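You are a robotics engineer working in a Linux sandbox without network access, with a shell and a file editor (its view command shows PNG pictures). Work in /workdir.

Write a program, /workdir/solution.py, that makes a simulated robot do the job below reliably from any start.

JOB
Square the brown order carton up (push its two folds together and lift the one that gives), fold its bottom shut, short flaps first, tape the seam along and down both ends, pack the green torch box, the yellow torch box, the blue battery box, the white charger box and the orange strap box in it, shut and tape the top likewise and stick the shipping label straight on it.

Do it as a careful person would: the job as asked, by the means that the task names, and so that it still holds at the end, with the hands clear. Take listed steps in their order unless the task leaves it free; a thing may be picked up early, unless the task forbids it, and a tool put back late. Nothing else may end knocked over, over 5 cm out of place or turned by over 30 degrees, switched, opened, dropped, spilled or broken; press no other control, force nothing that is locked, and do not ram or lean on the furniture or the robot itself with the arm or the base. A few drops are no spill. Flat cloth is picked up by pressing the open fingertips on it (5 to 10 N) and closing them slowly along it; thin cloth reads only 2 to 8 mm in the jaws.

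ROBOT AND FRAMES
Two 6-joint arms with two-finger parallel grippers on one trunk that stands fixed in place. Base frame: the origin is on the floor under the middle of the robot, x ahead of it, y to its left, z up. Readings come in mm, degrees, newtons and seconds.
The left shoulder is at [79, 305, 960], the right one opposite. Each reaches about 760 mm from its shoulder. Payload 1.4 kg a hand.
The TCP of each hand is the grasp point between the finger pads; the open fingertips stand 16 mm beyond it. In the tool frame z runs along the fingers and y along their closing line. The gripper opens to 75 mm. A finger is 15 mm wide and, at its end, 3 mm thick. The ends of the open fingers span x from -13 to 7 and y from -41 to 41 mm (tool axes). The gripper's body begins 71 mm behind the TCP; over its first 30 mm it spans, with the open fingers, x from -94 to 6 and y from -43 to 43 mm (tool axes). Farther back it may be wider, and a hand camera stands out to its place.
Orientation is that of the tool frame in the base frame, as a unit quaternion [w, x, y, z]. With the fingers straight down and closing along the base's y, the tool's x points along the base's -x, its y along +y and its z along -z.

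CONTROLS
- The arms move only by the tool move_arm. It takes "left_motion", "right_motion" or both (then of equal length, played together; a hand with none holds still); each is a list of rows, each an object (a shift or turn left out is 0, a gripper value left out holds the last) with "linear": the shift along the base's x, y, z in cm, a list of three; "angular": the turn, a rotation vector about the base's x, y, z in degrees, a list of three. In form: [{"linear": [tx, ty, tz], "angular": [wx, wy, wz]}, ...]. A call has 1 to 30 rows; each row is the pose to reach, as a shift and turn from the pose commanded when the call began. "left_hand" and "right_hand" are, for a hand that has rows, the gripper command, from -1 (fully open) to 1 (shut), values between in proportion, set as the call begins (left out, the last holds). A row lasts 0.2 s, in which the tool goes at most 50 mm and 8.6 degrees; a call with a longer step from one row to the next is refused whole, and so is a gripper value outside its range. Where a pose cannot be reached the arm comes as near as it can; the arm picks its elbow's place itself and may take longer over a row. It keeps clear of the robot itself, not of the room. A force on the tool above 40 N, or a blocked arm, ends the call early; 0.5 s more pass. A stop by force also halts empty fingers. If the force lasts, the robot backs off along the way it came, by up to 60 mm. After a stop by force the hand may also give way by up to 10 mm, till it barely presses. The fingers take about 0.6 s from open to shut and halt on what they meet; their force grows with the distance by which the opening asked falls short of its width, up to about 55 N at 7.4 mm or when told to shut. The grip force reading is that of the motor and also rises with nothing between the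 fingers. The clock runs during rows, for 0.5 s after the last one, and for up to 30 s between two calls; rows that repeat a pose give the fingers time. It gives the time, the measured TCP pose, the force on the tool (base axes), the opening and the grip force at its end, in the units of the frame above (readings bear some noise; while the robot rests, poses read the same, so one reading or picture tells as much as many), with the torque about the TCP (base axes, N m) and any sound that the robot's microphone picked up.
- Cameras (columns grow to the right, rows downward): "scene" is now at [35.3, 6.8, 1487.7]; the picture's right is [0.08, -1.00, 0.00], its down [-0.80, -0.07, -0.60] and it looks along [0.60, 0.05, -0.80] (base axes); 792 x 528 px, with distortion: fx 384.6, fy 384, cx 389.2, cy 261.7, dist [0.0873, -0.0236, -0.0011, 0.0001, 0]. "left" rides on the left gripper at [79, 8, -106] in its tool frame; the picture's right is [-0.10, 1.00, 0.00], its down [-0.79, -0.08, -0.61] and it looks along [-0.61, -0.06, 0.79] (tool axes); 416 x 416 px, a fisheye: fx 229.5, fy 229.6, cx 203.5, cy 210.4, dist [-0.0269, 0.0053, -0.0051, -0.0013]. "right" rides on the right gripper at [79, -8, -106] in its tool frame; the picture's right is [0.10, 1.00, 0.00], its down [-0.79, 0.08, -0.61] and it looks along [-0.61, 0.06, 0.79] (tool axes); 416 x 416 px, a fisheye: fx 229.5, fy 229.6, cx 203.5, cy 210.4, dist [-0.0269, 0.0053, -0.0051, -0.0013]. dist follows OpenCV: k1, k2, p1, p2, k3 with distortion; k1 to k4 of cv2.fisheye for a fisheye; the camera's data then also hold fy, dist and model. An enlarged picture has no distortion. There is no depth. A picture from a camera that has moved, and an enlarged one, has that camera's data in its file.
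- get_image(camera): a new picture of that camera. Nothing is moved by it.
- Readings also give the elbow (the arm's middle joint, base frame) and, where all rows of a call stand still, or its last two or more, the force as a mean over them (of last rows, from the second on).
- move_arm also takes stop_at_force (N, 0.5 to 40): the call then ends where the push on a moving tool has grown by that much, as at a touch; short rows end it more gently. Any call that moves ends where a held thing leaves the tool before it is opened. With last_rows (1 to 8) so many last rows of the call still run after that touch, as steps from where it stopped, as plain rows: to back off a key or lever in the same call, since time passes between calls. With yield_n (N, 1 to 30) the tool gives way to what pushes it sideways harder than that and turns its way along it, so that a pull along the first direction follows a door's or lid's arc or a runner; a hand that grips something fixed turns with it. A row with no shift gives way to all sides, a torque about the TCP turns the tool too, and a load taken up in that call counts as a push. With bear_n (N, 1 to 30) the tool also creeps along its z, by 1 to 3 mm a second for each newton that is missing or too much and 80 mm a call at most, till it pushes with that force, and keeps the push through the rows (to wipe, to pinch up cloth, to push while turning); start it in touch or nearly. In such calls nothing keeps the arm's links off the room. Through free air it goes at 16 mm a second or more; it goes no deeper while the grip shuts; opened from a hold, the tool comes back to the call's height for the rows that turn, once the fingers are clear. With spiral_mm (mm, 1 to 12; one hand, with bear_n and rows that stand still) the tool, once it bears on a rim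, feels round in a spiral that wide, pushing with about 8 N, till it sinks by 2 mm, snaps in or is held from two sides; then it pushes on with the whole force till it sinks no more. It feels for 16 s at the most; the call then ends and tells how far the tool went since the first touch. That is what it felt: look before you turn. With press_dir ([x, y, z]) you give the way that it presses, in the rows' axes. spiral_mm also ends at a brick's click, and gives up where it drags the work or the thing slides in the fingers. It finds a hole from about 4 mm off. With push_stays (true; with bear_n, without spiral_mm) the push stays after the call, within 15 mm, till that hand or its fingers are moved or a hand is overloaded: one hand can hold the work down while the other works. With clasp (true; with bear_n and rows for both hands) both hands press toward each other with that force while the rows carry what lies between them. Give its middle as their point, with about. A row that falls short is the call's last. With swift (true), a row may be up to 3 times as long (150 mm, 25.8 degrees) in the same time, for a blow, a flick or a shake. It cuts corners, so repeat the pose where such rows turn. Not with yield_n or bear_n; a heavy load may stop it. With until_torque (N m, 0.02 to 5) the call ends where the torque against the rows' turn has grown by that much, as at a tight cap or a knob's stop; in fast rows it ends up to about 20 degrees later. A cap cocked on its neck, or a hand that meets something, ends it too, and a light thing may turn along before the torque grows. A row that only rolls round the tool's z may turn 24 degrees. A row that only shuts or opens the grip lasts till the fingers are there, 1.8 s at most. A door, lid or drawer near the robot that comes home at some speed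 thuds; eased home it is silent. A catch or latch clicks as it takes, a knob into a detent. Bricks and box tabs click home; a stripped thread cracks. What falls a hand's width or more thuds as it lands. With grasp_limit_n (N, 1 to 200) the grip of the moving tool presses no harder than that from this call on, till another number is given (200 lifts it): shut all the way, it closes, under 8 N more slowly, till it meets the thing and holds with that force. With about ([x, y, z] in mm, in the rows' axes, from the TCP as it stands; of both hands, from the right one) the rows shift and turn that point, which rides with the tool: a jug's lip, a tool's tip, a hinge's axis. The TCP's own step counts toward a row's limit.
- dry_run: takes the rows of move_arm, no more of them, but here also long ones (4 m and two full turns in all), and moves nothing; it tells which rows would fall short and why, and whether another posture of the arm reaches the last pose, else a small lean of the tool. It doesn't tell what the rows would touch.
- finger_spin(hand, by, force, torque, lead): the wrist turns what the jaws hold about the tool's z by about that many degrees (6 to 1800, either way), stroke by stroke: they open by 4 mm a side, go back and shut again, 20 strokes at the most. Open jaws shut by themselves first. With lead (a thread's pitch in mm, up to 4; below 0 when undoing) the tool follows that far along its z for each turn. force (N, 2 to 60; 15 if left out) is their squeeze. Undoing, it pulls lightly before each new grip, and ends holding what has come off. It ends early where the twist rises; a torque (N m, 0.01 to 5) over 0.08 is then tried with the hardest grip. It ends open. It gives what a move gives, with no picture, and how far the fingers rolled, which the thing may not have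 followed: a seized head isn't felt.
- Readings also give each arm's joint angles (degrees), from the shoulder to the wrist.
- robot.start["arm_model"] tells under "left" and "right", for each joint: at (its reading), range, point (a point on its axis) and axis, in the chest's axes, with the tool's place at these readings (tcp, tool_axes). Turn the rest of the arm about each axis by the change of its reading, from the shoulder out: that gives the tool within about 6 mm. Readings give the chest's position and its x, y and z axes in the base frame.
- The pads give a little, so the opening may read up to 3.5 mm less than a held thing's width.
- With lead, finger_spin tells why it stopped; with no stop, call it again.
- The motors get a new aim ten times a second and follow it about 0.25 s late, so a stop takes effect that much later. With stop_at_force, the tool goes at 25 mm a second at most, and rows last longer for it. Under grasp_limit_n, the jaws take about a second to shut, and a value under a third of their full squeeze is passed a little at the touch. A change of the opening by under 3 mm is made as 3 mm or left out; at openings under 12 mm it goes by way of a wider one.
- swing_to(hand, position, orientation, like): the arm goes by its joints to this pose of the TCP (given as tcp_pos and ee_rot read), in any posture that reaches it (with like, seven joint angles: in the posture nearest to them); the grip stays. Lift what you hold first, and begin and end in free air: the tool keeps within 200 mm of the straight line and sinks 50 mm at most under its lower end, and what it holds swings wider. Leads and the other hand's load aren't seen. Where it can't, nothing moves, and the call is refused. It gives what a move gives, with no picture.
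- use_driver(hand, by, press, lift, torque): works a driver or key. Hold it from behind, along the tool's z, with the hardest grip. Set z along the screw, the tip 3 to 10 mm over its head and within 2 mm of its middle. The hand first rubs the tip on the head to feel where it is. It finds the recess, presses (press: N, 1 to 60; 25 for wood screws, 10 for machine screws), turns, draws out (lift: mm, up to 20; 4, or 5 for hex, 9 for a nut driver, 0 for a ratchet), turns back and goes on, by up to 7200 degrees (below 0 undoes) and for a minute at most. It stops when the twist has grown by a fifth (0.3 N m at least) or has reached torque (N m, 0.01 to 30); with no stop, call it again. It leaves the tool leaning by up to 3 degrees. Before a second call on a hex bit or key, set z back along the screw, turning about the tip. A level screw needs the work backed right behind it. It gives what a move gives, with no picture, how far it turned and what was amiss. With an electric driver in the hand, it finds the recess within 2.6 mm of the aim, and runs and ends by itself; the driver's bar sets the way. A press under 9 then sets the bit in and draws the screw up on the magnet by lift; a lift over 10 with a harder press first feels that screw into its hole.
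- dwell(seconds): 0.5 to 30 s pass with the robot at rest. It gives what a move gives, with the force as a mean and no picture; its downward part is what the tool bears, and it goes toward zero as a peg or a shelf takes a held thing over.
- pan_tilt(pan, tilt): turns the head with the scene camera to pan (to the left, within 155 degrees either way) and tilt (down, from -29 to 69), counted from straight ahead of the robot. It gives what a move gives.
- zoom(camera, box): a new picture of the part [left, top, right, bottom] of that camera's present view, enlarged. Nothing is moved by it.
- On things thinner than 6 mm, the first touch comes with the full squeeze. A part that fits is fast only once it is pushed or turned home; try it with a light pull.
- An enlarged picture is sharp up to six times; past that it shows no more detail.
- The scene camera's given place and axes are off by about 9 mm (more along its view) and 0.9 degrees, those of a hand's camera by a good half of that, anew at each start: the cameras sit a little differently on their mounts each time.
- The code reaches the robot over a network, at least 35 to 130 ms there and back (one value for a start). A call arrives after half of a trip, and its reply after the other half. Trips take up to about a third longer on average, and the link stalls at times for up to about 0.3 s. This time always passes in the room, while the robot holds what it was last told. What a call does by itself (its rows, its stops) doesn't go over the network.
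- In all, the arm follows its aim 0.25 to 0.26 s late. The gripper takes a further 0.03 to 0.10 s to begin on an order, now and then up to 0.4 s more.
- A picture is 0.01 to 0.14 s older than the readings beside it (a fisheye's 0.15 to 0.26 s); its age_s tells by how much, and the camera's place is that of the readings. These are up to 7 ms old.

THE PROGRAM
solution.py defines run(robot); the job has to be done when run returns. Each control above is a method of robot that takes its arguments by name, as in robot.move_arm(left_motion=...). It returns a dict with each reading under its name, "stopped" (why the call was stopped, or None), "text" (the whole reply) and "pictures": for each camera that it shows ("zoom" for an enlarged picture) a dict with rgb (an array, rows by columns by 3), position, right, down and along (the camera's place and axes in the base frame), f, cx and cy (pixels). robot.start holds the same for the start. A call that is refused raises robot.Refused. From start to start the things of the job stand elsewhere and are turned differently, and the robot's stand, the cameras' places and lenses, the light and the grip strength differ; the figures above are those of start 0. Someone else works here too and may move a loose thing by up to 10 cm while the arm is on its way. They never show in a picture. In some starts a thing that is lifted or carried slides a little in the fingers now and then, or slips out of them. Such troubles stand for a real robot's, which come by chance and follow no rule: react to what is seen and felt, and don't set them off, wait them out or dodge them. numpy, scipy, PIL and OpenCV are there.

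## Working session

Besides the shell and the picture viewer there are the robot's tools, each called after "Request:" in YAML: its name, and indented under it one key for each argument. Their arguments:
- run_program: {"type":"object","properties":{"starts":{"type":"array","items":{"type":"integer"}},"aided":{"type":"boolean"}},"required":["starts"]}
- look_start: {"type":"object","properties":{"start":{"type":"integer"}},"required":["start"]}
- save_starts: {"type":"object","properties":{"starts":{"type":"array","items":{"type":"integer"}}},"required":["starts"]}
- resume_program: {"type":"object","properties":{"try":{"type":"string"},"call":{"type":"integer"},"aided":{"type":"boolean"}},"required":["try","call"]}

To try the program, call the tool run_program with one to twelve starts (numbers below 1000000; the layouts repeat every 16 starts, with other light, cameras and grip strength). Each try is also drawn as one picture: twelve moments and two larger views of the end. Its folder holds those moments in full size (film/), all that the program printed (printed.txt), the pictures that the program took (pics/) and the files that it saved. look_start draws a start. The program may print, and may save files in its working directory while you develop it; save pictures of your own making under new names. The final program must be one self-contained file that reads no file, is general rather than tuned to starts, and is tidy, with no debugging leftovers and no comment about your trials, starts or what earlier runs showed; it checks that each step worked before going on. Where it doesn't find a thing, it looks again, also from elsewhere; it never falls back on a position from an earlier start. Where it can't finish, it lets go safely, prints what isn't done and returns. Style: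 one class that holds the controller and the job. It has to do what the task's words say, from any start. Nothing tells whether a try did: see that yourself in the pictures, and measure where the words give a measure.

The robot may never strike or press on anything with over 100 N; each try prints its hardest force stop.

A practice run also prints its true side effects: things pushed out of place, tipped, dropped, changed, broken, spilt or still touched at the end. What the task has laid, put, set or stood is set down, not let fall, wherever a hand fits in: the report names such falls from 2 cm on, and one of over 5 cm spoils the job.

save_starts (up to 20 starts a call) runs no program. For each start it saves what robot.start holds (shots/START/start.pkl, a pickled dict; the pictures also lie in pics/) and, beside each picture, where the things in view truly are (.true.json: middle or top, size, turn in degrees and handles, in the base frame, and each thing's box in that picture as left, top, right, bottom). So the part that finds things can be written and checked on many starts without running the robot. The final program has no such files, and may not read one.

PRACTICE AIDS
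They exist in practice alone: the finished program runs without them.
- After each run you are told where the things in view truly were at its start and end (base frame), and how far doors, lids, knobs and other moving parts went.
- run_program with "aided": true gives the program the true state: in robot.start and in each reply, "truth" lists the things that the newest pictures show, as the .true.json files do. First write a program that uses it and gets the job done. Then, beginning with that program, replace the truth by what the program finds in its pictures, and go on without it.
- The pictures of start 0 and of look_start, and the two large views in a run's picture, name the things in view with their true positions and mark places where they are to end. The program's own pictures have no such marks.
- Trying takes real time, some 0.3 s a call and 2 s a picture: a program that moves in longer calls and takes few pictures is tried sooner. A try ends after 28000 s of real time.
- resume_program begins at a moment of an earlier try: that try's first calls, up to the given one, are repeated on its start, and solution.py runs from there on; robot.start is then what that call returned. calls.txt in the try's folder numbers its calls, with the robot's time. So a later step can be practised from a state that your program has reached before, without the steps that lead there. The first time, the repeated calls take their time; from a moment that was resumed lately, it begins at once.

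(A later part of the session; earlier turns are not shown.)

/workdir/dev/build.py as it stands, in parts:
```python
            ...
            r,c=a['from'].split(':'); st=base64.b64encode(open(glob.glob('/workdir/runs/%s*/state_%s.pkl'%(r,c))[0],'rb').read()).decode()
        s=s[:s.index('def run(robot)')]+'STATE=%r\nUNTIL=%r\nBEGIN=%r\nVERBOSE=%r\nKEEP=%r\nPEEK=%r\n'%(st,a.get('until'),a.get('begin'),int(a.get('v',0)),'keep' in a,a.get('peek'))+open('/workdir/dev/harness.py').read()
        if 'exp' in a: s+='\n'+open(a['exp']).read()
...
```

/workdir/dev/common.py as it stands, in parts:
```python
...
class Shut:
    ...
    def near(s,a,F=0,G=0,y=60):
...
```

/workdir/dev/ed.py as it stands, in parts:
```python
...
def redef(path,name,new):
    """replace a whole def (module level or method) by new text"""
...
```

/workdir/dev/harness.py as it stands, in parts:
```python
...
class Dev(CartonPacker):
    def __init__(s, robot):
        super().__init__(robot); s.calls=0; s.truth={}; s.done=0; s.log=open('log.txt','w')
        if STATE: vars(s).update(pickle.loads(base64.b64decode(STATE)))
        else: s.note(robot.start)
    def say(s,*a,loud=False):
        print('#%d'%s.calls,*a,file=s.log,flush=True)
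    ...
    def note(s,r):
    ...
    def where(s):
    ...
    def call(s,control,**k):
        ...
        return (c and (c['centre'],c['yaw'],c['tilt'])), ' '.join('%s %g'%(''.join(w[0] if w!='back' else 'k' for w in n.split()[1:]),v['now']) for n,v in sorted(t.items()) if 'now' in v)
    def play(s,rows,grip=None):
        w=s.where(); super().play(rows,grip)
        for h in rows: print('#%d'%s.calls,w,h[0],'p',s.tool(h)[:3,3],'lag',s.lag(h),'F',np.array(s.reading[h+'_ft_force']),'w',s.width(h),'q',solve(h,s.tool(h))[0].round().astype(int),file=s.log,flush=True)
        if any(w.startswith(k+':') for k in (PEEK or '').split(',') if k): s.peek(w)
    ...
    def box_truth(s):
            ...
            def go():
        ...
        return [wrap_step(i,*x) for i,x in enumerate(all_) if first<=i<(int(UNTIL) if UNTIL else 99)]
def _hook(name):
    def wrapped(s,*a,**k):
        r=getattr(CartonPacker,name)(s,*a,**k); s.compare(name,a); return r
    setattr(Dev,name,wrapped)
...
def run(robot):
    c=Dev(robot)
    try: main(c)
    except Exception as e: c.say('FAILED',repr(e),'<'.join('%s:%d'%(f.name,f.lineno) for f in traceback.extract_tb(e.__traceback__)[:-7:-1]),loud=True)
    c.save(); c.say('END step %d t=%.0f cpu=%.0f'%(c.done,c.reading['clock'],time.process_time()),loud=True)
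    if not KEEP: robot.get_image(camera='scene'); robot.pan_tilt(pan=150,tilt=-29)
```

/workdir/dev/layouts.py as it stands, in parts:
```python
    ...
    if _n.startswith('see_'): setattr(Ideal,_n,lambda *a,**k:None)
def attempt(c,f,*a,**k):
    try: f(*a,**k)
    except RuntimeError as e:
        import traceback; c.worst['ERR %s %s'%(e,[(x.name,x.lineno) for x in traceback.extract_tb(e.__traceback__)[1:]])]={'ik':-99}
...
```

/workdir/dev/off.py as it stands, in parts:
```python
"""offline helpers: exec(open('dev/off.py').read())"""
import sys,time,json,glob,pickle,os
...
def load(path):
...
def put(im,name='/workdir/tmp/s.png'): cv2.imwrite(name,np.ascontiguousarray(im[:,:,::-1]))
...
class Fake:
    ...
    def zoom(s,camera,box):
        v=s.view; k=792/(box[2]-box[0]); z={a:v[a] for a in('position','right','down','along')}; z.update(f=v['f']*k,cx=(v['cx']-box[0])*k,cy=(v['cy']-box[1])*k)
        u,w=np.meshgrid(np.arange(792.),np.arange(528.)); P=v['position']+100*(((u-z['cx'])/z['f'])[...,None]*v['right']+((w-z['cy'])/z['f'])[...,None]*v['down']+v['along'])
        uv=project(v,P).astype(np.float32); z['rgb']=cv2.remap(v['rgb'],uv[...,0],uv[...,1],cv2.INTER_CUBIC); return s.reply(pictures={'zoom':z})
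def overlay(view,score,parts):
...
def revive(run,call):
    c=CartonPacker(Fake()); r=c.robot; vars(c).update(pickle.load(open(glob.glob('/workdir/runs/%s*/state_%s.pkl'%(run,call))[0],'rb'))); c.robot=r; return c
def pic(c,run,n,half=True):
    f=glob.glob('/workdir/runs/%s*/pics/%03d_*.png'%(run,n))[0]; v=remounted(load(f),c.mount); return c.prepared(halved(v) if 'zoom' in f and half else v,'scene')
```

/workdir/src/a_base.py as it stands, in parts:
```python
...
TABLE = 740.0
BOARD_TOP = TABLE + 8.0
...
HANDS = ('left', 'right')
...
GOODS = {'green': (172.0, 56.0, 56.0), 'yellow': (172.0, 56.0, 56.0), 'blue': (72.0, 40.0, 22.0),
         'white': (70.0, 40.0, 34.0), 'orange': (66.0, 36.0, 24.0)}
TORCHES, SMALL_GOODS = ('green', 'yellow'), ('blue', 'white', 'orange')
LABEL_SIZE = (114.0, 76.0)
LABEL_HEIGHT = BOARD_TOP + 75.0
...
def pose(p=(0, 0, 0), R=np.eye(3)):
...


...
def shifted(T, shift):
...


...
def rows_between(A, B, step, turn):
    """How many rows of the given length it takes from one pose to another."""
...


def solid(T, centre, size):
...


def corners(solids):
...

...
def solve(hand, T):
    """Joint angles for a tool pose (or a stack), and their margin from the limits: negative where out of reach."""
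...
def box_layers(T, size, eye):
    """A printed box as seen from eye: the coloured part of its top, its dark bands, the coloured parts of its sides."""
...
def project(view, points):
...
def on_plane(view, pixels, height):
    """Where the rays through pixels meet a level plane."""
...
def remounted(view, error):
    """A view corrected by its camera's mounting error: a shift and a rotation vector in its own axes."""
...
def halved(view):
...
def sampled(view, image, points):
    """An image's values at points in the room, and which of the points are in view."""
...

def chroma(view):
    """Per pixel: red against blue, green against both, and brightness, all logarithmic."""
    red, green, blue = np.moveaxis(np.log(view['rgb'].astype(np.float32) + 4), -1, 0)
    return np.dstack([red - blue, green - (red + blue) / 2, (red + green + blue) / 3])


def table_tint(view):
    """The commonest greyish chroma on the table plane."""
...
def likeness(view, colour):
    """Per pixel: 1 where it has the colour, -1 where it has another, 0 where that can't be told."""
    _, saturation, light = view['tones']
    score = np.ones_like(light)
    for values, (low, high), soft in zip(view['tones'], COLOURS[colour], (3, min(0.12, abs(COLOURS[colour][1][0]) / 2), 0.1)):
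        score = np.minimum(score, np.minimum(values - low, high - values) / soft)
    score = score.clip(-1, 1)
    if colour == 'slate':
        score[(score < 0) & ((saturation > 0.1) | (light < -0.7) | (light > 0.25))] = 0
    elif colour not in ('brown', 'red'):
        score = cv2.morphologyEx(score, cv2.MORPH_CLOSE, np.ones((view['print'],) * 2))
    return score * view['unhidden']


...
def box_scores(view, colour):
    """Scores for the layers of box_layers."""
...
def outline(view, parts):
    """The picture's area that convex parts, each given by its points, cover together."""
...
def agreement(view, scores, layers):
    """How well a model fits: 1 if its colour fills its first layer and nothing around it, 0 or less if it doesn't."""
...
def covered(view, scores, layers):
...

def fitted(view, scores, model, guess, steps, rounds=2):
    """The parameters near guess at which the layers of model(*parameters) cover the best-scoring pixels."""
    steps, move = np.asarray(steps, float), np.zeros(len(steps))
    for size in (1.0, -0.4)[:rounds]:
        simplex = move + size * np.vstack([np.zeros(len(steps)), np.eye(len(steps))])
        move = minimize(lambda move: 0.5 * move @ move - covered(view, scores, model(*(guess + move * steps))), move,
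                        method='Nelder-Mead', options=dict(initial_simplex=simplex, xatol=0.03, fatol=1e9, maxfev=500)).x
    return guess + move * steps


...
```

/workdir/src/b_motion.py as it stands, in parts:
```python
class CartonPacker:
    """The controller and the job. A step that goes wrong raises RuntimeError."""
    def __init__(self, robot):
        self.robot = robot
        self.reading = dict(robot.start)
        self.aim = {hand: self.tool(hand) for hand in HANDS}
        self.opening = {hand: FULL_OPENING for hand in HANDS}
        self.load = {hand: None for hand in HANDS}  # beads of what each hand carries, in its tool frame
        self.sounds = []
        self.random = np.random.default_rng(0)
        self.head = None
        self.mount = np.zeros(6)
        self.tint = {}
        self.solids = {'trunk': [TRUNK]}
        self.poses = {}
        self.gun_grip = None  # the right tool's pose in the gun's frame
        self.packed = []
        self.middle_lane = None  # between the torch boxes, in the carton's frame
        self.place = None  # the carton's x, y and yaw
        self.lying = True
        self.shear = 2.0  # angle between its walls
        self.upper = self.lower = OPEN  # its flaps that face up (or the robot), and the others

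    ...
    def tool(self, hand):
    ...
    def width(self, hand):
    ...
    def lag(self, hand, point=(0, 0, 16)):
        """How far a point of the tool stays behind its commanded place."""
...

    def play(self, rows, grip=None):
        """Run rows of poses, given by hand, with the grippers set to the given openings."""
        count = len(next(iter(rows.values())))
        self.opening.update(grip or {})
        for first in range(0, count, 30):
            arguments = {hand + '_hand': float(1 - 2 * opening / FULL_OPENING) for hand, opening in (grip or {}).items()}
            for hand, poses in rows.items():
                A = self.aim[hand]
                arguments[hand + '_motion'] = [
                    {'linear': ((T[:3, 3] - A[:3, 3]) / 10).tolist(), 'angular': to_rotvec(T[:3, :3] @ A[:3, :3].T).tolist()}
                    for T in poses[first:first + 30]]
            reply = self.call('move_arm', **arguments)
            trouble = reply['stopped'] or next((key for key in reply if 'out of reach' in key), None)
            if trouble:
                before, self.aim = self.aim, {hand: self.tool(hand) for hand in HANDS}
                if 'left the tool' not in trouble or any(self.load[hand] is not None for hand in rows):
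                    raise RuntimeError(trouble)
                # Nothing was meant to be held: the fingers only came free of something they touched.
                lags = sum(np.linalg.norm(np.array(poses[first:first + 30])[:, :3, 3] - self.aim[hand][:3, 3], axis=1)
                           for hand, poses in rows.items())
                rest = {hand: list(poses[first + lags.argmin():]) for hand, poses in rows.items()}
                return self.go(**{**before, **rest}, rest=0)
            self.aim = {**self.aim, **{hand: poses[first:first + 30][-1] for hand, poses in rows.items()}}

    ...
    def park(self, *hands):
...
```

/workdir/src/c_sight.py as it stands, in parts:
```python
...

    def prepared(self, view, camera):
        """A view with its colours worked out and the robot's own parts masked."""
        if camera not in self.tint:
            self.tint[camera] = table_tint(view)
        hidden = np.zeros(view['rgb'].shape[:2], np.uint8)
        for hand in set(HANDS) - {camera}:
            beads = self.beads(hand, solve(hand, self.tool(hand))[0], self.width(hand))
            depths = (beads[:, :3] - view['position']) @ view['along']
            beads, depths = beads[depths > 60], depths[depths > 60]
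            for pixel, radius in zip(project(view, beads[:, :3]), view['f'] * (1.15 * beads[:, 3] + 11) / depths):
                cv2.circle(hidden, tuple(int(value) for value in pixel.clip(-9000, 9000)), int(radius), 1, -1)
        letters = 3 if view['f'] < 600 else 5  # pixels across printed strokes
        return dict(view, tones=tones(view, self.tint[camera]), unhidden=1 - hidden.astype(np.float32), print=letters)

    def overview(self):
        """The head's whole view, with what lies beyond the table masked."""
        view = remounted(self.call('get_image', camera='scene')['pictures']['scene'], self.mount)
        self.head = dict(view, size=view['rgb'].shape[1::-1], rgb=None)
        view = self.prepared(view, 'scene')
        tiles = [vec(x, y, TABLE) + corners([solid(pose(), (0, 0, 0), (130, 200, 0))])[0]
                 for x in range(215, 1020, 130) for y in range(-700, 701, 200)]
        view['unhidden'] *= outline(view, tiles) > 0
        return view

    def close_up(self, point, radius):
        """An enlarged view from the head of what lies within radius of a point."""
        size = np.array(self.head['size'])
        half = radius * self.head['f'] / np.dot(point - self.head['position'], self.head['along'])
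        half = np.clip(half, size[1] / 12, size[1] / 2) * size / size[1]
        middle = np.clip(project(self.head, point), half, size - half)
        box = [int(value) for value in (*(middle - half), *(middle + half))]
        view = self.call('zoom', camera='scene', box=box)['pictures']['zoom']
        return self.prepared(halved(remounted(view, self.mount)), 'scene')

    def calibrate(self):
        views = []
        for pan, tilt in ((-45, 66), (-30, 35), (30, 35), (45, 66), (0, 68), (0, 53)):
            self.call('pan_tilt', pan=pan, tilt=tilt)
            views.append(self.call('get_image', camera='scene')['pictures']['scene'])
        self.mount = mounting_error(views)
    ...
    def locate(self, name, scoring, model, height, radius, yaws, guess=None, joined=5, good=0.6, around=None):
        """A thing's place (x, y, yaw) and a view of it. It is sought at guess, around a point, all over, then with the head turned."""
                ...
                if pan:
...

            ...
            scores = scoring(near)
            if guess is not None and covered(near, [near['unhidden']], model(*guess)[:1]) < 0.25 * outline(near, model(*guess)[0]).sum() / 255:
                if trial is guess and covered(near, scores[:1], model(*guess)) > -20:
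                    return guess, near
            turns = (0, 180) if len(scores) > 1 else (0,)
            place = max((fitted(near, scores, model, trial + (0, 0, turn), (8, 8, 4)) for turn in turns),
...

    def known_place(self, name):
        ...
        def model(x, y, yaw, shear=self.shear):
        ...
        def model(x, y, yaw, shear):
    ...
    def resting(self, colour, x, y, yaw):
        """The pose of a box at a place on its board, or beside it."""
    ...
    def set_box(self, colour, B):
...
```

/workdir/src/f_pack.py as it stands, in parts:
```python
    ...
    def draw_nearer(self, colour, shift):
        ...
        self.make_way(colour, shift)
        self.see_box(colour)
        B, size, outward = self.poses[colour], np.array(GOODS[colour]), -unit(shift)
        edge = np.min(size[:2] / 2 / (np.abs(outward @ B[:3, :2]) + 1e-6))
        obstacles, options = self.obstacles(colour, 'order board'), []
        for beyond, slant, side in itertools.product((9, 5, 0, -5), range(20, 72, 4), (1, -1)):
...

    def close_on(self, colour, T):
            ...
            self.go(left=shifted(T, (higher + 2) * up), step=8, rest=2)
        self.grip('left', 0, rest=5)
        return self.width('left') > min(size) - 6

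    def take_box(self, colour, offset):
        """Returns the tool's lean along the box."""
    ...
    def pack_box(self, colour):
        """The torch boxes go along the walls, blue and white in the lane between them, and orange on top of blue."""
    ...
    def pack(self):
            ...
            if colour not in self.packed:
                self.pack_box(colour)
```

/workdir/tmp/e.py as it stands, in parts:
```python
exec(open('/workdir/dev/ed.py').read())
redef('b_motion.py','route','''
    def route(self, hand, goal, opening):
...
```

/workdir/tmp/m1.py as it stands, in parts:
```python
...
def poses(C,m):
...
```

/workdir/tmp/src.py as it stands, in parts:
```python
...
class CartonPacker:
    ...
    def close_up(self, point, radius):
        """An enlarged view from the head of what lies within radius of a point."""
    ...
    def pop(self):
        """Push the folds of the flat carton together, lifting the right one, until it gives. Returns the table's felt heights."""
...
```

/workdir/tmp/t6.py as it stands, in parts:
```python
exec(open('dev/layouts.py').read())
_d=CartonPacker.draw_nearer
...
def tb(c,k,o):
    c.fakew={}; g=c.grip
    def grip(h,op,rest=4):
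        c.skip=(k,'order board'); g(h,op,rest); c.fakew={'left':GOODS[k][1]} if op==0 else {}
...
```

```bash
cd /workdir; python3 - <<'E'
import sys; sys.path.insert(0,'dev'); from ed import *
sub('b_motion.py',"def play(self, rows, grip=None):","def play(self, rows, grip=None, **options):")
sub('b_motion.py',"reply = self.call('move_arm', **arguments)","reply = self.call('move_arm', **arguments, **options)")
redef('b_motion.py','grip','''
    def grip(self, hand, opening, rest=4, **options):
        self.play({hand: [self.aim[hand]] * rest}, {hand: opening}, **options)
''')
sub('f_pack.py',"        self.grip('left', 0, rest=5)\n","        self.grip('left', 0, rest=8, grasp_limit_n=BOX_SQUEEZE)\n")
sub('a_base.py',"LABEL_SIZE =","BOX_SQUEEZE = 12.0\nLABEL_SIZE =")
s=open('dev/harness.py').read()
s=s.replace("def play(s,rows,grip=None):\n        w=s.where(); super().play(rows,grip)","def play(s,rows,grip=None,**k):\n        w=s.where(); super().play(rows,grip,**k)")
open('dev/harness.py','w').write(s)
s=open('tmp/t6.py').read().replace("def grip(h,op,rest=4):","def grip(h,op,rest=4,**kw):"); open('tmp/t6.py','w').write(s)
E
cat > dev/e41.py <<'E'
def main(c):
    for k in GOODS:
        c.take_box(k,0); T=c.aim['left']
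        r=c.call('dwell',seconds=1); c.close_up(T[:3,3],150)
        c.say(k,'w',c.width('left'),c.reading['left_gripper_force'],'lag',c.lag('left'),c.reading['left_ft_force'],c.box_truth(),loud=True)
        c.go(left=shifted(T,-68*Z),step=12); o=[]
        for f in (16,20,24,28,32,36,40,45,50):
            c.sounds=[]; c.grip('left',0,rest=6,grasp_limit_n=f); o.append('%d:%.0f/%.1f'%(f,c.reading['left_gripper_force'],c.width('left')))
            if 'crack' in c.sounds: o.append('CRACK'); break
        c.say(*o,loud=True); c.load['left']=None; c.grip('left',75); c.go(left=T); c.park('left')
E
python3 dev/build.py from=080_start9:178 exp=dev/e41.py
```

```text
(no output)
```

Request:
resume_program:
  try: "080_start9"
  call: 178
  aided: true

```text
start 9: the program ran to its end; ended at 500 s after 96 calls; force stops 0; side effects: od green broken; od yellow broken; picture: runs/081_start9/film.png
truly, at the start (base frame, mm): brown order carton middle [399.0, 126.0, 742.0], turned -87.0 degrees; green torch box middle [551.0, 375.0, 776.0], turned -128.0 degrees; brown order carton inside top [357.0, 124.0, 833.0], turned -87.0 degrees; yellow torch box middle [480.0, 431.0, 776.0], turned -128.0 degrees; blue battery box middle [450.0, 521.0, 759.0], turned -128.0 degrees; white charger box middle [385.0, 440.0, 765.0], turned -128.0 degrees; orange strap box middle [363.0, 524.0, 760.0], turned -128.0 degrees; shipping label middle [488.0, -412.0, 823.0], turned -83.0 degrees; brown order carton back bottom flap middle [314.0, -58.0, 752.0], turned to 0.0 degrees (shut 90.0, open 0.0); brown order carton front bottom flap middle [305.0, 122.0, 742.0], turned to 0.0 degrees (shut 90.0, open 0.0); brown order carton back wall middle [407.0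, -54.0, 752.0], turned to 178.0 degrees (shut 90.0, open 0.0); brown order carton left bottom flap middle [308.0, 157.0, 749.0], turned to 0.0 degrees (shut 90.0, open 0.0); order board middle [457.0, 449.0, 744.0], turned -128.0 degrees; brown order carton left wall middle [397.0, 161.0, 749.0], turned to 2.0 degrees (shut 90.0, open 0.0); brown order carton back top flap middle [501.0, -49.0, 752.0], turned to 0.0 degrees (shut 90.0, open 0.0); brown order carton left top flap middle [487.0, 165.0, 749.0], turned to 0.0 degrees (shut 90.0, open 0.0)
truly, at the end (base frame, mm): green torch box middle [546.0, 371.0, 776.0], turned -127.0 degrees; yellow torch box middle [483.0, 427.0, 776.0], turned -127.0 degrees; blue battery box middle [450.0, 522.0, 759.0], turned -128.0 degrees; white charger box middle [385.0, 440.0, 765.0], turned -128.0 degrees; orange strap box middle [363.0, 524.0, 760.0], turned -128.0 degrees; shipping label middle [488.0, -412.0, 823.0], turned -83.0 degrees; brown order carton right wall middle [383.0, -92.0, 790.0], turned to 89.6 degrees (shut 90.0, open 0.0); brown order carton right top flap middle [383.0, -92.0, 880.0], turned to -0.0 degrees (shut 90.0, open 0.0); packing tools board middle [416.0, -350.0, 744.0], turned -83.0 degrees; brown order carton back wall middle [287.0, 31.0, 790.0], turned to 90.4 degrees (shut 90.0, open 0.0); brown order carton back top flap middle [291.0, 31.0, 884.0], turned to 4.8 degrees (shut 90.0, open 0.0); brown order carton front top flap middle [470.0, 38.0, 884.0], turned to 0.8 degrees (shut 90.0, open 0.0); label feeder middle [514.0, -409.0, 785.0], turned -83.0 degrees; red tape gun middle [353.0, -420.0, 777.0], turned -85.0 degrees; brown order carton left top flap middle [374.0,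 161.0, 880.0], turned to 0.0 degrees (shut 90.0, open 0.0); carton leaflet middle [736.0, 21.0, 873.0], turned -89.0 degrees
truly, parts that move: brown order carton back bottom flap turns from 90 (shut) to 0 (open) degrees: 0 at the start, 0 to 90 on the way, 89.9 at the end; brown order carton front bottom flap turns from 90 (shut) to 0 (open) degrees: 0 at the start, 0 to 90.2 on the way, 90.1 at the end; brown order carton back wall turns from 90 (shut) to 0 (open) degrees: 178 at the start, 90.4 to 178 on the way, 90.4 at the end; brown order carton left bottom flap turns from 90 (shut) to 0 (open) degrees: 0 at the start, 0 to 90 on the way, 89.8 at the end; brown order carton left wall turns from 90 (shut) to 0 (open) degrees: 2 at the start, 2 to 89.6 on the way, 89.6 at the end; brown order carton back top flap turns from 90 (shut) to 0 (open) degrees: 0 at the start, 0 to 4.8 on the way, 4.8 at the end; brown order carton left top flap turns from 90 (shut) to 0 (open) degrees: 0 at the start, 0 to 0 on the way, 0 at the end; brown order carton front top flap turns from 90 (shut) to 0 (open) degrees: 2.6 at the start, 0.8 to 2.6 on the way, 0.8 at the end
#188 green w 55.9 9.8 lag [ 3.3 -0.4  8.5] [0.1, 0.8, -1.1] g HELD [-4.1  0.6 15.3]
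#197 16:13/55.7 20:19/55.4 24:24/55.2 28:29/55.0 32:28/55.0 36:29/55.0 40:34/53.8 45:43/49.4 CRACK
#203 see_box yellow [469.7 391.9 776. ] err [-10.3 -39.1   0. ] -2.0
#204 see_box yellow [469.5 391.9 776. ] err [-10.5 -39.1   0. ] -2.0
#206 see_box yellow [470.3 391.2 776. ] err [ -9.7 -39.8   0. ] -3.1
#215 see_box yellow [469.6 391.9 776. ] err [-10.4 -38.1   0. ] -1.8
#216 see_box yellow [469.6 391.7 776. ] err [-10.4 -38.3   0. ] -2.0
#218 see_box yellow [469.9 391.5 776. ] err [-10.1 -38.5   0. ] -2.8
#225 yellow w 55.4 7.4 lag [2.9 0.5 7.3] [-0.3, 0.5, -2.2] y HELD [-41.    2.7  12.2]
#234 16:13/55.2 20:19/55.0 24:24/54.7 28:29/54.5 32:29/54.5 36:29/54.5 40:34/51.6 45:43/47.3 CRACK
#248 blue w 40.1 13.8 lag [0.  0.9 7.8] [0.0, -0.5, -0.7] b HELD [-1.6  1.8 17.2]
#258 16:14/40.1 20:20/39.8 24:25/39.8 28:26/39.8 32:30/39.6 36:30/39.6 40:40/39.6 45:50/39.6 50:50/39.6
#271 see_box white [ 565.5 -407.3  757. ] err [ 180.5 -847.3   -8. ] 43.2
#272 see_box white [ 565.5 -407.3  757. ] err [ 180.5 -847.3   -8. ] 43.2
#272 FAILED RuntimeError('the white box is out of reach') draw_nearer:1380<take_box:1412<main:1608<run:1601
#272 END step 9 t=493 cpu=9
```

```bash
cd /workdir; grep -E "#(19[89]|20[0-6]|26[0-9]|27[0-2]) " runs/081_start9/log.txt | cut -c1-130; ls runs/081_start9/pics | grep png | tail -32 | tr '\n' ' '
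```

```text
#198 grip:625<main:1615 l p [543.5 366.9 790.9] lag [ 1.6 -0.4  2.3] F [ 0.6  0.5 -0.2] w 74.9 q [-10  62  54  60  95  42]
#199 main:1615 l p [543.8 368.5 854.7] lag [ 1.3 -1.9  6.5] F [-6.6 -1.9 -1.1] w 74.9 q [-10  60  43  73  95  42]
#200 travel:719<park:722 l p [ 116.3  568.5 1048.3] lag [-0.4 -1.7  0.6] F [0.2 0.5 1. ] w 74.9 q [-75   0  88  80  90 -20]
#201 zoom close_up:757<locate:806 (([470.0, 38.0, 790.0], -88.0, 90), 'kbf 89.9 kw 90.4 fbf 90.1 ftf 0.8 rbf 89.8 rtf -0 rw 89.6')
#201 see_box yellow [480.8 430.5 776. ] err [ 0.8 -0.5  0. ] -0.2
#202 travel:719<take_box:1416 l p [477.6 428.8 849.1] lag [ 1.3 -0.6 -2.1] F [-0.3  0.2  0.2] w 74.9 q [-20  51  62  68  90  31]
#203 zoom close_up:757<locate:806 (([470.0, 38.0, 790.0], -88.0, 90), 'kbf 89.9 kw 90.4 fbf 90.1 ftf 0.8 rbf 89.8 rtf -0 rw 89.6')
#203 see_box yellow [469.7 391.9 776. ] err [-10.3 -39.1   0. ] -2.0
#204 zoom close_up:757<locate:806 (([470.0, 38.0, 790.0], -88.0, 90), 'kbf 89.9 ktf 4.8 kw 90.4 fbf 90.1 rbf 89.8 rtf -0 rw 89.6')
#204 see_box yellow [469.5 391.9 776. ] err [-10.5 -39.1   0. ] -2.0
#205 travel:719<take_box:1416 l p [469.1 391.7 848.6] lag [-1.7 -2.1 -1.6] F [ 4.5  1.6 -0.1] w 74.9 q [-16  45  72  62  90  34]
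#206 zoom close_up:757<locate:806 (([470.0, 38.0, 790.0], -88.0, 90), 'kbf 89.9 ktf 4.8 kw 90.4 fbf 90.1 rbf 89.8 rtf -0 rw 89.6')
#206 see_box yellow [470.3 391.2 776. ] err [ -9.7 -39.8   0. ] -3.1
#260 main:1615 l p [449.8 518.8 840.3] lag [-0.3  0.7  2.7] F [2.  0.9 0.1] w 74.4 q [-31  55  55  70  90  20]
#261 travel:719<park:722 l p [ 117.5  569.1 1046.4] lag [-1.5 -2.2  2.5] F [1.1 1.  0.3] w 74.4 q [-75   1  88  80  90 -19]
#262 zoom close_up:757<locate:806 (([470.0, 38.0, 790.0], -88.0, 90), 'kbf 89.9 kw 90.4 fbf 90.1 ftf 0.8 rbf 89.8 rtf -0 rw 89.6')
#263 zoom close_up:757<guesses:794 (([470.0, 38.0, 790.0], -88.0, 90), 'kbf 89.9 ktf 4.8 kw 90.4 fbf 90.1 ftf 0.8 rbf 89.8 rtf -0 
#264 zoom close_up:757<locate:806 (([470.0, 38.0, 790.0], -88.0, 90), 'kbf 89.9 kw 90.4 fbf 90.1 ftf 0.8 rbf 89.8 rtf -0 rw 89.6')
#265 zoom close_up:757<locate:806 (([470.0, 38.0, 790.0], -88.0, 90), 'kbf 89.9 kw 90.4 fbf 90.1 ftf 0.8 rbf 89.8 rtf -0 rw 89.6')
#266 zoom close_up:757<guesses:794 (([470.0, 38.0, 790.0], -88.0, 90), 'kbf 89.9 ktf 4.8 kw 90.4 fbf 90.1 ftf 0.8 rbf 89.8 rtf -0 
#267 zoom close_up:757<locate:806 (([470.0, 38.0, 790.0], -88.0, 90), 'kbf 89.9 kw 90.4 fbf 90.1 ftf 0.8 rbf 89.8 rtf -0 rw 89.6')
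#268 zoom close_up:757<locate:806 (([470.0, 38.0, 790.0], -88.0, 90), 'kbf 89.9 kw 90.4 fbf 90.1 ftf 0.8 rbf 89.8 rtf -0 rw 89.6')
#269 get_image overview:742<guesses:799 (([470.0, 38.0, 790.0], -88.0, 90), 'kbf 89.9 ktf 4.8 kw 90.4 fbf 90.1 ftf 0.8 rbf 89.8 rt
#270 zoom close_up:757<locate:806 (([470.0, 38.0, 790.0], -88.0, 90), 'kbf 89.9 ktf 4.8 kw 90.4 fbf 90.1 ftf 0.8 rbf 89.8 rtf -0 r
#271 zoom close_up:757<locate:806 (([470.0, 38.0, 790.0], -88.0, 90), 'kbf 89.9 ktf 4.8 kw 90.4 fbf 90.1 ftf 0.8 rbf 89.8 rtf -0 r
#271 see_box white [ 565.5 -407.3  757. ] err [ 180.5 -847.3   -8. ] 43.2
#272 zoom close_up:757<locate:806 (([470.0, 38.0, 790.0], -88.0, 90), 'kbf 89.9 ktf 4.8 kw 90.4 fbf 90.1 ftf 0.8 rbf 89.8 rtf -0 r
#272 see_box white [ 565.5 -407.3  757. ] err [ 180.5 -847.3   -8. ] 43.2
#272 FAILED RuntimeError('the white box is out of reach') draw_nearer:1380<take_box:1412<main:1608<run:1601
#272 END step 9 t=493 cpu=9
217_zoom.png 218_zoom.png 220_zoom.png 228_zoom.png 242_zoom.png 244_zoom.png 245_zoom.png 247_zoom.png 255_zoom.png 257_zoom.png 258_zoom.png 260_zoom.png 268_zoom.png 282_zoom.png 284_zoom.png 292_zoom.png 307_zoom.png 308_zoom.png 309_zoom.png 310_zoom.png 311_zoom.png 312_zoom.png 313_zoom.png 314_scene.png 315_zoom.png 316_zoom.png 317_zoom.png 318_scene.png 
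```

```bash
cd /workdir; cat > tmp/v1.py <<'E'
exec(open('dev/off.py').read())
ims=[]
for call,n,k in ((202,244,'yellow'),(261,307,'white')):
    c=revive('081',call); v=pic(c,'081',n); sc=box_scores(v,k); m=box_layers(c.poses[k],np.array(GOODS[k]),c.head['position'])
    print(agreement(v,sc,m),covered(v,[v['unhidden']],m[:1])/(outline(v,m[0]).sum()/255)); ims.append(overlay(v,sc[0],m[0]))
put(np.vstack(ims))
E
python3 tmp/v1.py
```

```text
0.8264007568359375 0.5971310118601764
0.3414456248283386 1.0000000283060848
```

View /workdir/tmp/s.png

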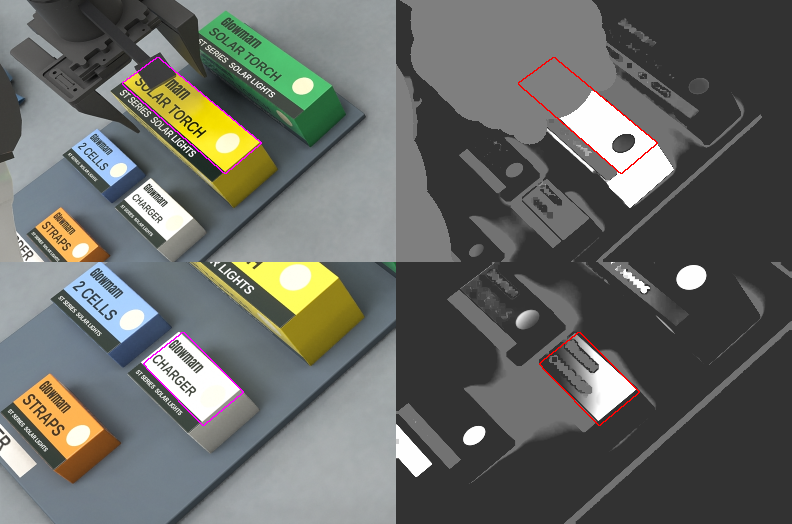

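```bash
cd /workdir; cat > tmp/v1.py <<'E'
exec(open('dev/off.py').read())
a=load('runs/081_start9/pics/314_scene.png')
for n in (307,308,311,313,315):
    z=load('runs/081_start9/pics/%d_zoom.png'%n); u,w=np.meshgrid(np.arange(20,780,8.),np.arange(20,510,8.)); P=on_plane(z,np.stack([u,w],-1),760)
    A,seen=sampled(a,cv2.blur(chroma(a),(3,3)),P); B=cv2.blur(chroma(z),(9,9))[w.astype(int),u.astype(int)]
    print(n,np.round(np.median((A-B)[seen],0)*100,1))
E
python3 tmp/v1.py; ls tmp/*.py; grep -l "see_box" tmp/*.py; cat tmp/t1.py 2>/dev/null | head -40
```

```text
307 [  0.1  -0.  -10.9]
308 [ -0.1   0.  -13.3]
311 [ -0.1   0.  -13.5]
313 [  0.2  -0.  -10.8]
315 [  0.2  -0.  -10.7]
tmp/a.py
tmp/cal.py
tmp/cards.py
tmp/col.py
tmp/col2.py
tmp/e.py
tmp/gs.py
tmp/m1.py
tmp/opt.py
tmp/opt2.py
tmp/opt3.py
tmp/ov.py
tmp/p.py
tmp/s1.py
tmp/s2.py
tmp/s3.py
tmp/s4.py
tmp/s5.py
tmp/src.py
tmp/t.py
tmp/t1.py
tmp/t2.py
tmp/t3.py
tmp/t4.py
tmp/t5.py
tmp/t6.py
tmp/t7.py
tmp/v1.py
tmp/v2.py
tmp/v3.py
tmp/v4.py
tmp/src.py
tmp/t1.py
exec(open('dev/off.py').read())
shown=[]; _ag=agreement
for run in ('072_start4','072_start7'):
    T=json.load(open('runs/%s/truth.json'%run)); c=CartonPacker(Fake(load('runs/%s/pics/016_scene.png'%run))); c.opening={h:0 for h in HANDS}
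    t=time.time(); c.mount=mounting_error([load('runs/%s/pics/%03d_scene.png'%(run,n)) for n in (4,6,8,10,12,16)]); print(c.mount,np.load('tmp/e_%s.npy'%run),time.time()-t)
    v=c.overview(); print(c.tint)
    def tr(f,*a):
        if 0: pass
        t=time.time()
        try: f(*a)
        except RuntimeError as e: print(e)
        print(f.__name__,a,'%.1fs'%(time.time()-t),end=' ')
    tr(c.see_carton); print(c.place,T['carton']['centre'],T['carton']['yaw'])
    tr(c.see_gun); print(c.poses['gun'][:3,3]-T['red tape gun']['centre'],heading(c.poses['gun'])-T['red tape gun']['yaw'])
    tr(c.see_label); print(c.poses['label'][:3,3]-T['shipping label']['centre'],heading(c.poses['label'])-T['shipping label']['yaw'])
    for k in GOODS:
        t_=[x for n,x in T.items() if n.startswith(k)][0]; tr(c.see_box,k); print(c.poses[k][:3,3]-t_['centre'],heading(c.poses[k])-t_['yaw'])
    c.see_fixtures(v); print([(c.poses[k][:3,3],heading(c.poses[k])) for k in('order board','tools board')],T.get('order board'))
    im=v['rgb'].copy()
    for n,s in c.solids.items():
        if n!='trunk': im[cv2.morphologyEx((outline(v,corners(s))>127).astype(np.uint8),cv2.MORPH_GRADIENT,np.ones((2,2)))>0]=(255,0,255)
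    shown.append(np.hstack([im,np.dstack([(127+127*likeness(v,k)).astype(np.uint8) for k in('white','slate','blue')])])[80:440])
put(np.vstack(shown))
```

```bash
cd /workdir; python3 - <<'E'
import sys; sys.path.insert(0,'dev'); from ed import *
redef('a_base.py','tones','''
def table_light(values, tint, unhidden):
    """The brightness that the bare table top has near each pixel."""
    bare = (np.linalg.norm(values[..., :2] - tint, axis=-1) < 0.055) & (values[..., 2] > 4.2)
    bare = cv2.erode(bare * unhidden, np.ones((3, 3)))
    usual = np.median(values[bare > 0, 2])
    total, weight = (cv2.GaussianBlur(image, (0, 0), 35) for image in ((values[..., 2] - usual) * bare, bare))
    return usual + total / (weight + 0.003)


def tones(values, tint, light):
    """Hue, saturation and brightness of each pixel, relative to the table top's tint and light."""
    warm, green = np.moveaxis(values[..., :2] - tint, -1, 0)
    return (np.degrees(np.arctan2(green, warm)) + 90) % 360 - 90, np.hypot(warm, green), values[..., 2] - light
''')
redef('a_base.py','chroma','''
def chroma(view):
    """Per pixel: red against blue, green against both, and brightness, all logarithmic."""
    red, green, blue = np.moveaxis(np.log(view['rgb'].astype(np.float32) + 4), -1, 0)
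    return cv2.GaussianBlur(np.dstack([red - blue, green - (red + blue) / 2, (red + green + blue) / 3]), (0, 0), 0.6)
''')
redef('c_sight.py','prepared','''
    def unhidden(self, view):
        """Per pixel: 0 where an arm or what it holds is in the way, else 1."""
        clear = np.ones(view['rgb'].shape[:2], np.float32)
        for hand in HANDS:
            beads = self.beads(hand, solve(hand, self.tool(hand))[0], self.width(hand))
            depths = (beads[:, :3] - view['position']) @ view['along']
            beads, depths = beads[depths > 60], depths[depths > 60]
            for pixel, radius in zip(project(view, beads[:, :3]), view['f'] * (1.15 * beads[:, 3] + 11) / depths):
                cv2.circle(clear, tuple(int(value) for value in pixel.clip(-9000, 9000)), int(radius), 0, -1)
        return clear
''')
redef('c_sight.py','overview','''
    def overview(self):
        """The head's whole view, with its colours worked out and what lies beyond the table masked."""
        view = remounted(self.call('get_image', camera='scene')['pictures']['scene'], self.mount)
        if self.tint is None:
            self.tint = table_tint(view)
        values, unhidden = chroma(view), self.unhidden(view)
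        light = table_light(values, self.tint, unhidden)
        self.head = dict(view, size=view['rgb'].shape[1::-1], rgb=None, lights=np.dstack([values[..., 2], light]))
        tiles = corners(solid(pose(), (x, y, TABLE), (130, 200, 0)) for x in range(215, 1020, 130) for y in range(-700, 701, 200))
        return dict(view, tones=tones(values, self.tint, light), unhidden=unhidden * (outline(view, tiles) > 0), print=3)
''')
redef('c_sight.py','close_up','''
    def close_up(self, point, radius):
        """An enlarged view from the head of what lies within radius of a point, matched to the overview's exposure."""
        size = np.array(self.head['size'])
        half = radius * self.head['f'] / np.dot(point - self.head['position'], self.head['along'])
        half = np.clip(half, size[1] / 12, size[1] / 2) * size / size[1]
        middle = np.clip(project(self.head, point), half, size - half)
        left, top, right, bottom = box = [int(value) for value in (*(middle - half), *(middle + half))]
        view = halved(remounted(self.call('zoom', camera='scene', box=box)['pictures']['zoom'], self.mount))
        values, unhidden = chroma(view), self.unhidden(view)
        before, light = np.moveaxis(cv2.resize(self.head['lights'][top:bottom, left:right], unhidden.shape[::-1]), -1, 0)
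        exposure = np.median((values[..., 2] - before)[unhidden >= unhidden.max()])
        strokes = 3 if view['f'] < 600 else 5  # pixels across printed strokes
        return dict(view, tones=tones(values, self.tint, light + exposure), unhidden=unhidden, print=strokes)
''')
sub('b_motion.py',"self.tint = {}","self.tint = None")
sub('c_sight.py',"""            if guess is not None and covered(near, [near['unhidden']], model(*guess)[:1]) < 0.25 * outline(near, model(*guess)[0]).sum() / 255:
                if trial is guess and covered(near, scores[:1], model(*guess)) > -20:
                    return guess, near
""","""            if trial is guess and in_sight(near, model(*guess)) < 0.25 and covered(near, scores[:1], model(*guess)) > -20:
                return guess, near
""")
sub('a_base.py',"def fitted(",'''def in_sight(view, layers):
    """The share of a model's first layer that nothing of the robot hides."""
    cover = outline(view, layers[0])
    return (cover * view['unhidden']).sum() / (cover.sum() + 1)


def fitted(''')
redef('c_sight.py','see_box','''
    def box_model(self, colour):
        return lambda *place: box_layers(self.resting(colour, *place), np.array(GOODS[colour]), self.head['position'])

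    def see_box(self, colour):
        length, _, height = GOODS[colour]
        others = [self.poses[name][:3, 3] for name in GOODS if name in self.solids]
        place, view = self.locate(colour + ' box', lambda view: box_scores(view, colour), self.box_model(colour), BOARD_TOP + height / 2,
                                  length / 2 + 50, range(0, 360, 20), self.known_place(colour), good=0.45, around=others[-1] if others else None)
        self.set_box(colour, self.resting(colour, *place))
        return view

    def box_has_moved(self, colour, before):
        """Whether a box, of which the hand may now hide a part, fits its known place worse than in an earlier view."""
        layers = self.box_model(colour)(*self.known_place(colour))
        now = self.close_up(self.poses[colour][:3, 3], GOODS[colour][0] / 2 + 50)
        fits = [agreement(view, [score * now['unhidden'] for score in box_scores(view, colour)], layers) for view in (before, now)]
        return fits[1] < fits[0] - 0.25
''')
sub('f_pack.py',"""            self.see_box(colour)
            B = self.poses[colour]
            plan =""","""            view = self.see_box(colour)
            B = self.poses[colour]
            plan =""")
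sub('f_pack.py',"""            self.see_box(colour)
            if rows_between(B, self.poses[colour], 9, 8) > 1:
                continue
""","""            if self.box_has_moved(colour, view):
                self.park('left')
                continue
""")
sub('a_base.py',"BOX_SQUEEZE = 12.0","BOX_SQUEEZE = 14.0  # a full squeeze would crush a box")
sub('f_pack.py',"""                self.pack_box(colour)
""","""                self.pack_box(colour)
        self.grip('left', 40, rest=1, grasp_limit_n=200)
""")
s=open('dev/harness.py').read()
s=s.replace("        else: s.note(robot.start)","        else: s.note(robot.start)\n        if isinstance(s.tint,dict): s.tint=s.tint['scene']; s.fresh=True")
s=s.replace("    try: main(c)","    try:\n        if vars(c).pop('fresh',0): c.overview()\n        main(c)")
s=s.replace("def _hook(name):","""def _moved(s,k,v):
    r=CartonPacker.box_has_moved(s,k,v); s.say('moved?',k,r,loud=r); return r
Dev.box_has_moved=_moved
def _hook(name):""")
open('dev/harness.py','w').write(s)
s=open('dev/off.py').read()
s=s[:s.index('def pic(')]+'''def pic(c,run,n):
    """the view as the program had it (zooms: needs calls made with the same head)"""
    f=glob.glob('/workdir/runs/%s*/pics/%03d_*.png'%(run,n))[0]; raw=load(f)
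    if 'zoom' not in f: c.robot.view=raw; return c.overview()
    v=halved(remounted(raw,c.mount)); val=chroma(v); H,W=val.shape[:2]; u,w=np.meshgrid(np.arange(W*1.),np.arange(H*1.)); L,_=sampled(c.head,c.head['lights'],on_plane(v,np.stack([u,w],-1),760))
    un=c.unhidden(v); return dict(v,tones=tones(val,c.tint,L[...,1]+np.median((val[...,2]-L[...,0])[un>0])),unhidden=un,print=3 if v['f']<600 else 5)
'''
open('dev/off.py','w').write(s)
s=open('dev/layouts.py').read()
s=s.replace("def attempt(","Ideal.box_has_moved=lambda *a:False\ndef attempt(")
open('dev/layouts.py','w').write(s)
E
python3 dev/build.py from=080_start9:178 peek=set_in,spread keep
```

```text
(no output)
```

Request:
resume_program:
  try: "080_start9"
  call: 178
  aided: true

```text
start 9: the program ran to its end; ended at 584 s after 137 calls; force stops 0; side effects: od yellow broken; od green is still touched; od yellow is still touched; picture: runs/082_start9/film.png
truly, at the start (base frame, mm): brown order carton middle [399.0, 126.0, 742.0], turned -87.0 degrees; green torch box middle [551.0, 375.0, 776.0], turned -128.0 degrees; brown order carton inside top [357.0, 124.0, 833.0], turned -87.0 degrees; yellow torch box middle [480.0, 431.0, 776.0], turned -128.0 degrees; blue battery box middle [450.0, 521.0, 759.0], turned -128.0 degrees; white charger box middle [385.0, 440.0, 765.0], turned -128.0 degrees; orange strap box middle [363.0, 524.0, 760.0], turned -128.0 degrees; shipping label middle [488.0, -412.0, 823.0], turned -83.0 degrees; brown order carton back bottom flap middle [314.0, -58.0, 752.0], turned to 0.0 degrees (shut 90.0, open 0.0); brown order carton front bottom flap middle [305.0, 122.0, 742.0], turned to 0.0 degrees (shut 90.0, open 0.0); brown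 order carton back wall middle [407.0, -54.0, 752.0], turned to 178.0 degrees (shut 90.0, open 0.0); brown order carton left bottom flap middle [308.0, 157.0, 749.0], turned to 0.0 degrees (shut 90.0, open 0.0); order board middle [457.0, 449.0, 744.0], turned -128.0 degrees; brown order carton left wall middle [397.0, 161.0, 749.0], turned to 2.0 degrees (shut 90.0, open 0.0); brown order carton back top flap middle [501.0, -49.0, 752.0], turned to 0.0 degrees (shut 90.0, open 0.0); brown order carton left top flap middle [487.0, 165.0, 749.0], turned to 0.0 degrees (shut 90.0, open 0.0)
truly, at the end (base frame, mm): brown order carton middle [15.0, 599.0, 1026.0], turned 58.0 degrees; green torch box middle [51.0, 594.0, 1025.0], turned -122.0 degrees; yellow torch box middle [145.0, 522.0, 1017.0], turned -123.0 degrees; blue battery box middle [116.0, 595.0, 998.0], turned -123.0 degrees; white charger box middle [410.0, 399.0, 765.0], turned -115.0 degrees; orange strap box middle [363.0, 524.0, 760.0], turned -128.0 degrees; shipping label middle [488.0, -412.0, 823.0], turned -83.0 degrees; brown order carton right bottom flap middle [139.0, 624.0, 991.0], turned to 89.7 degrees (shut 90.0, open 0.0); brown order carton back bottom flap middle [135.0, 533.0, 973.0], turned to 89.6 degrees (shut 90.0, open 0.0); brown order carton front bottom flap middle [56.0, 581.0, 977.0], turned to 89.7 degrees (shut 90.0, open 0.0); brown order carton right wall middle [161.0, 656.0, 1041.0], turned to 89.6 degrees (shut 90.0, open 0.0); brown order carton back wall middle [171.0, 502.0, 1019.0], turned to 90.4 degrees (shut 90.0, open 0.0); brown order carton left bottom flap middle [52.0, 489.0, 967.0], turned to 89.7 degrees (shut 90.0, open 0.0); brown order carton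 right top flap middle [157.0, 644.0, 1130.0], turned to -1.3 degrees (shut 90.0, open 0.0); brown order carton back top flap middle [165.0, 489.0, 1112.0], turned to 2.6 degrees (shut 90.0, open 0.0); brown order carton front top flap middle [10.0, 585.0, 1119.0], turned to -0.9 degrees (shut 90.0, open 0.0)
truly, parts that move: brown order carton back bottom flap turns from 90 (shut) to 0 (open) degrees: 0 at the start, 0 to 89.8 on the way, 89.6 at the end; brown order carton front bottom flap turns from 90 (shut) to 0 (open) degrees: 0 at the start, 0 to 90.1 on the way, 89.7 at the end; brown order carton back wall turns from 90 (shut) to 0 (open) degrees: 178 at the start, 90.4 to 178 on the way, 90.4 at the end; brown order carton left bottom flap turns from 90 (shut) to 0 (open) degrees: 0 at the start, 0 to 89.8 on the way, 89.7 at the end; brown order carton left wall turns from 90 (shut) to 0 (open) degrees: 2 at the start, 2 to 89.6 on the way, 89.6 at the end; brown order carton back top flap turns from 90 (shut) to 0 (open) degrees: 0 at the start, 0 to 4.8 on the way, 2.6 at the end; brown order carton left top flap turns from 90 (shut) to 0 (open) degrees: 0 at the start, 0 to 0 on the way, -0 at the end; brown order carton right wall turns from 90 (shut) to 0 (open) degrees: 89.6 at the start, 89.6 to 89.6 on the way, 89.6 at the end
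#261 ! descend:642<set_in:1467 ['the left forearm leant on something, up to 6 N']
#262 ! set_in:1468<pack_box:1503 ['the left forearm leant on something, up to 6 N']
#278 moved? white True
#282 moved? white True
#286 moved? white True
#290 moved? white True
#294 moved? white True
#298 moved? white True
#302 moved? white True
#306 moved? white True
#310 moved? white True
#314 moved? white True
#315 FAILED RuntimeError('the white box could not be taken') take_box:1449<pack_box:1496<pack:1515<go:1610<work:1532<main:1623
#315 END step 9 t=584 cpu=14
```

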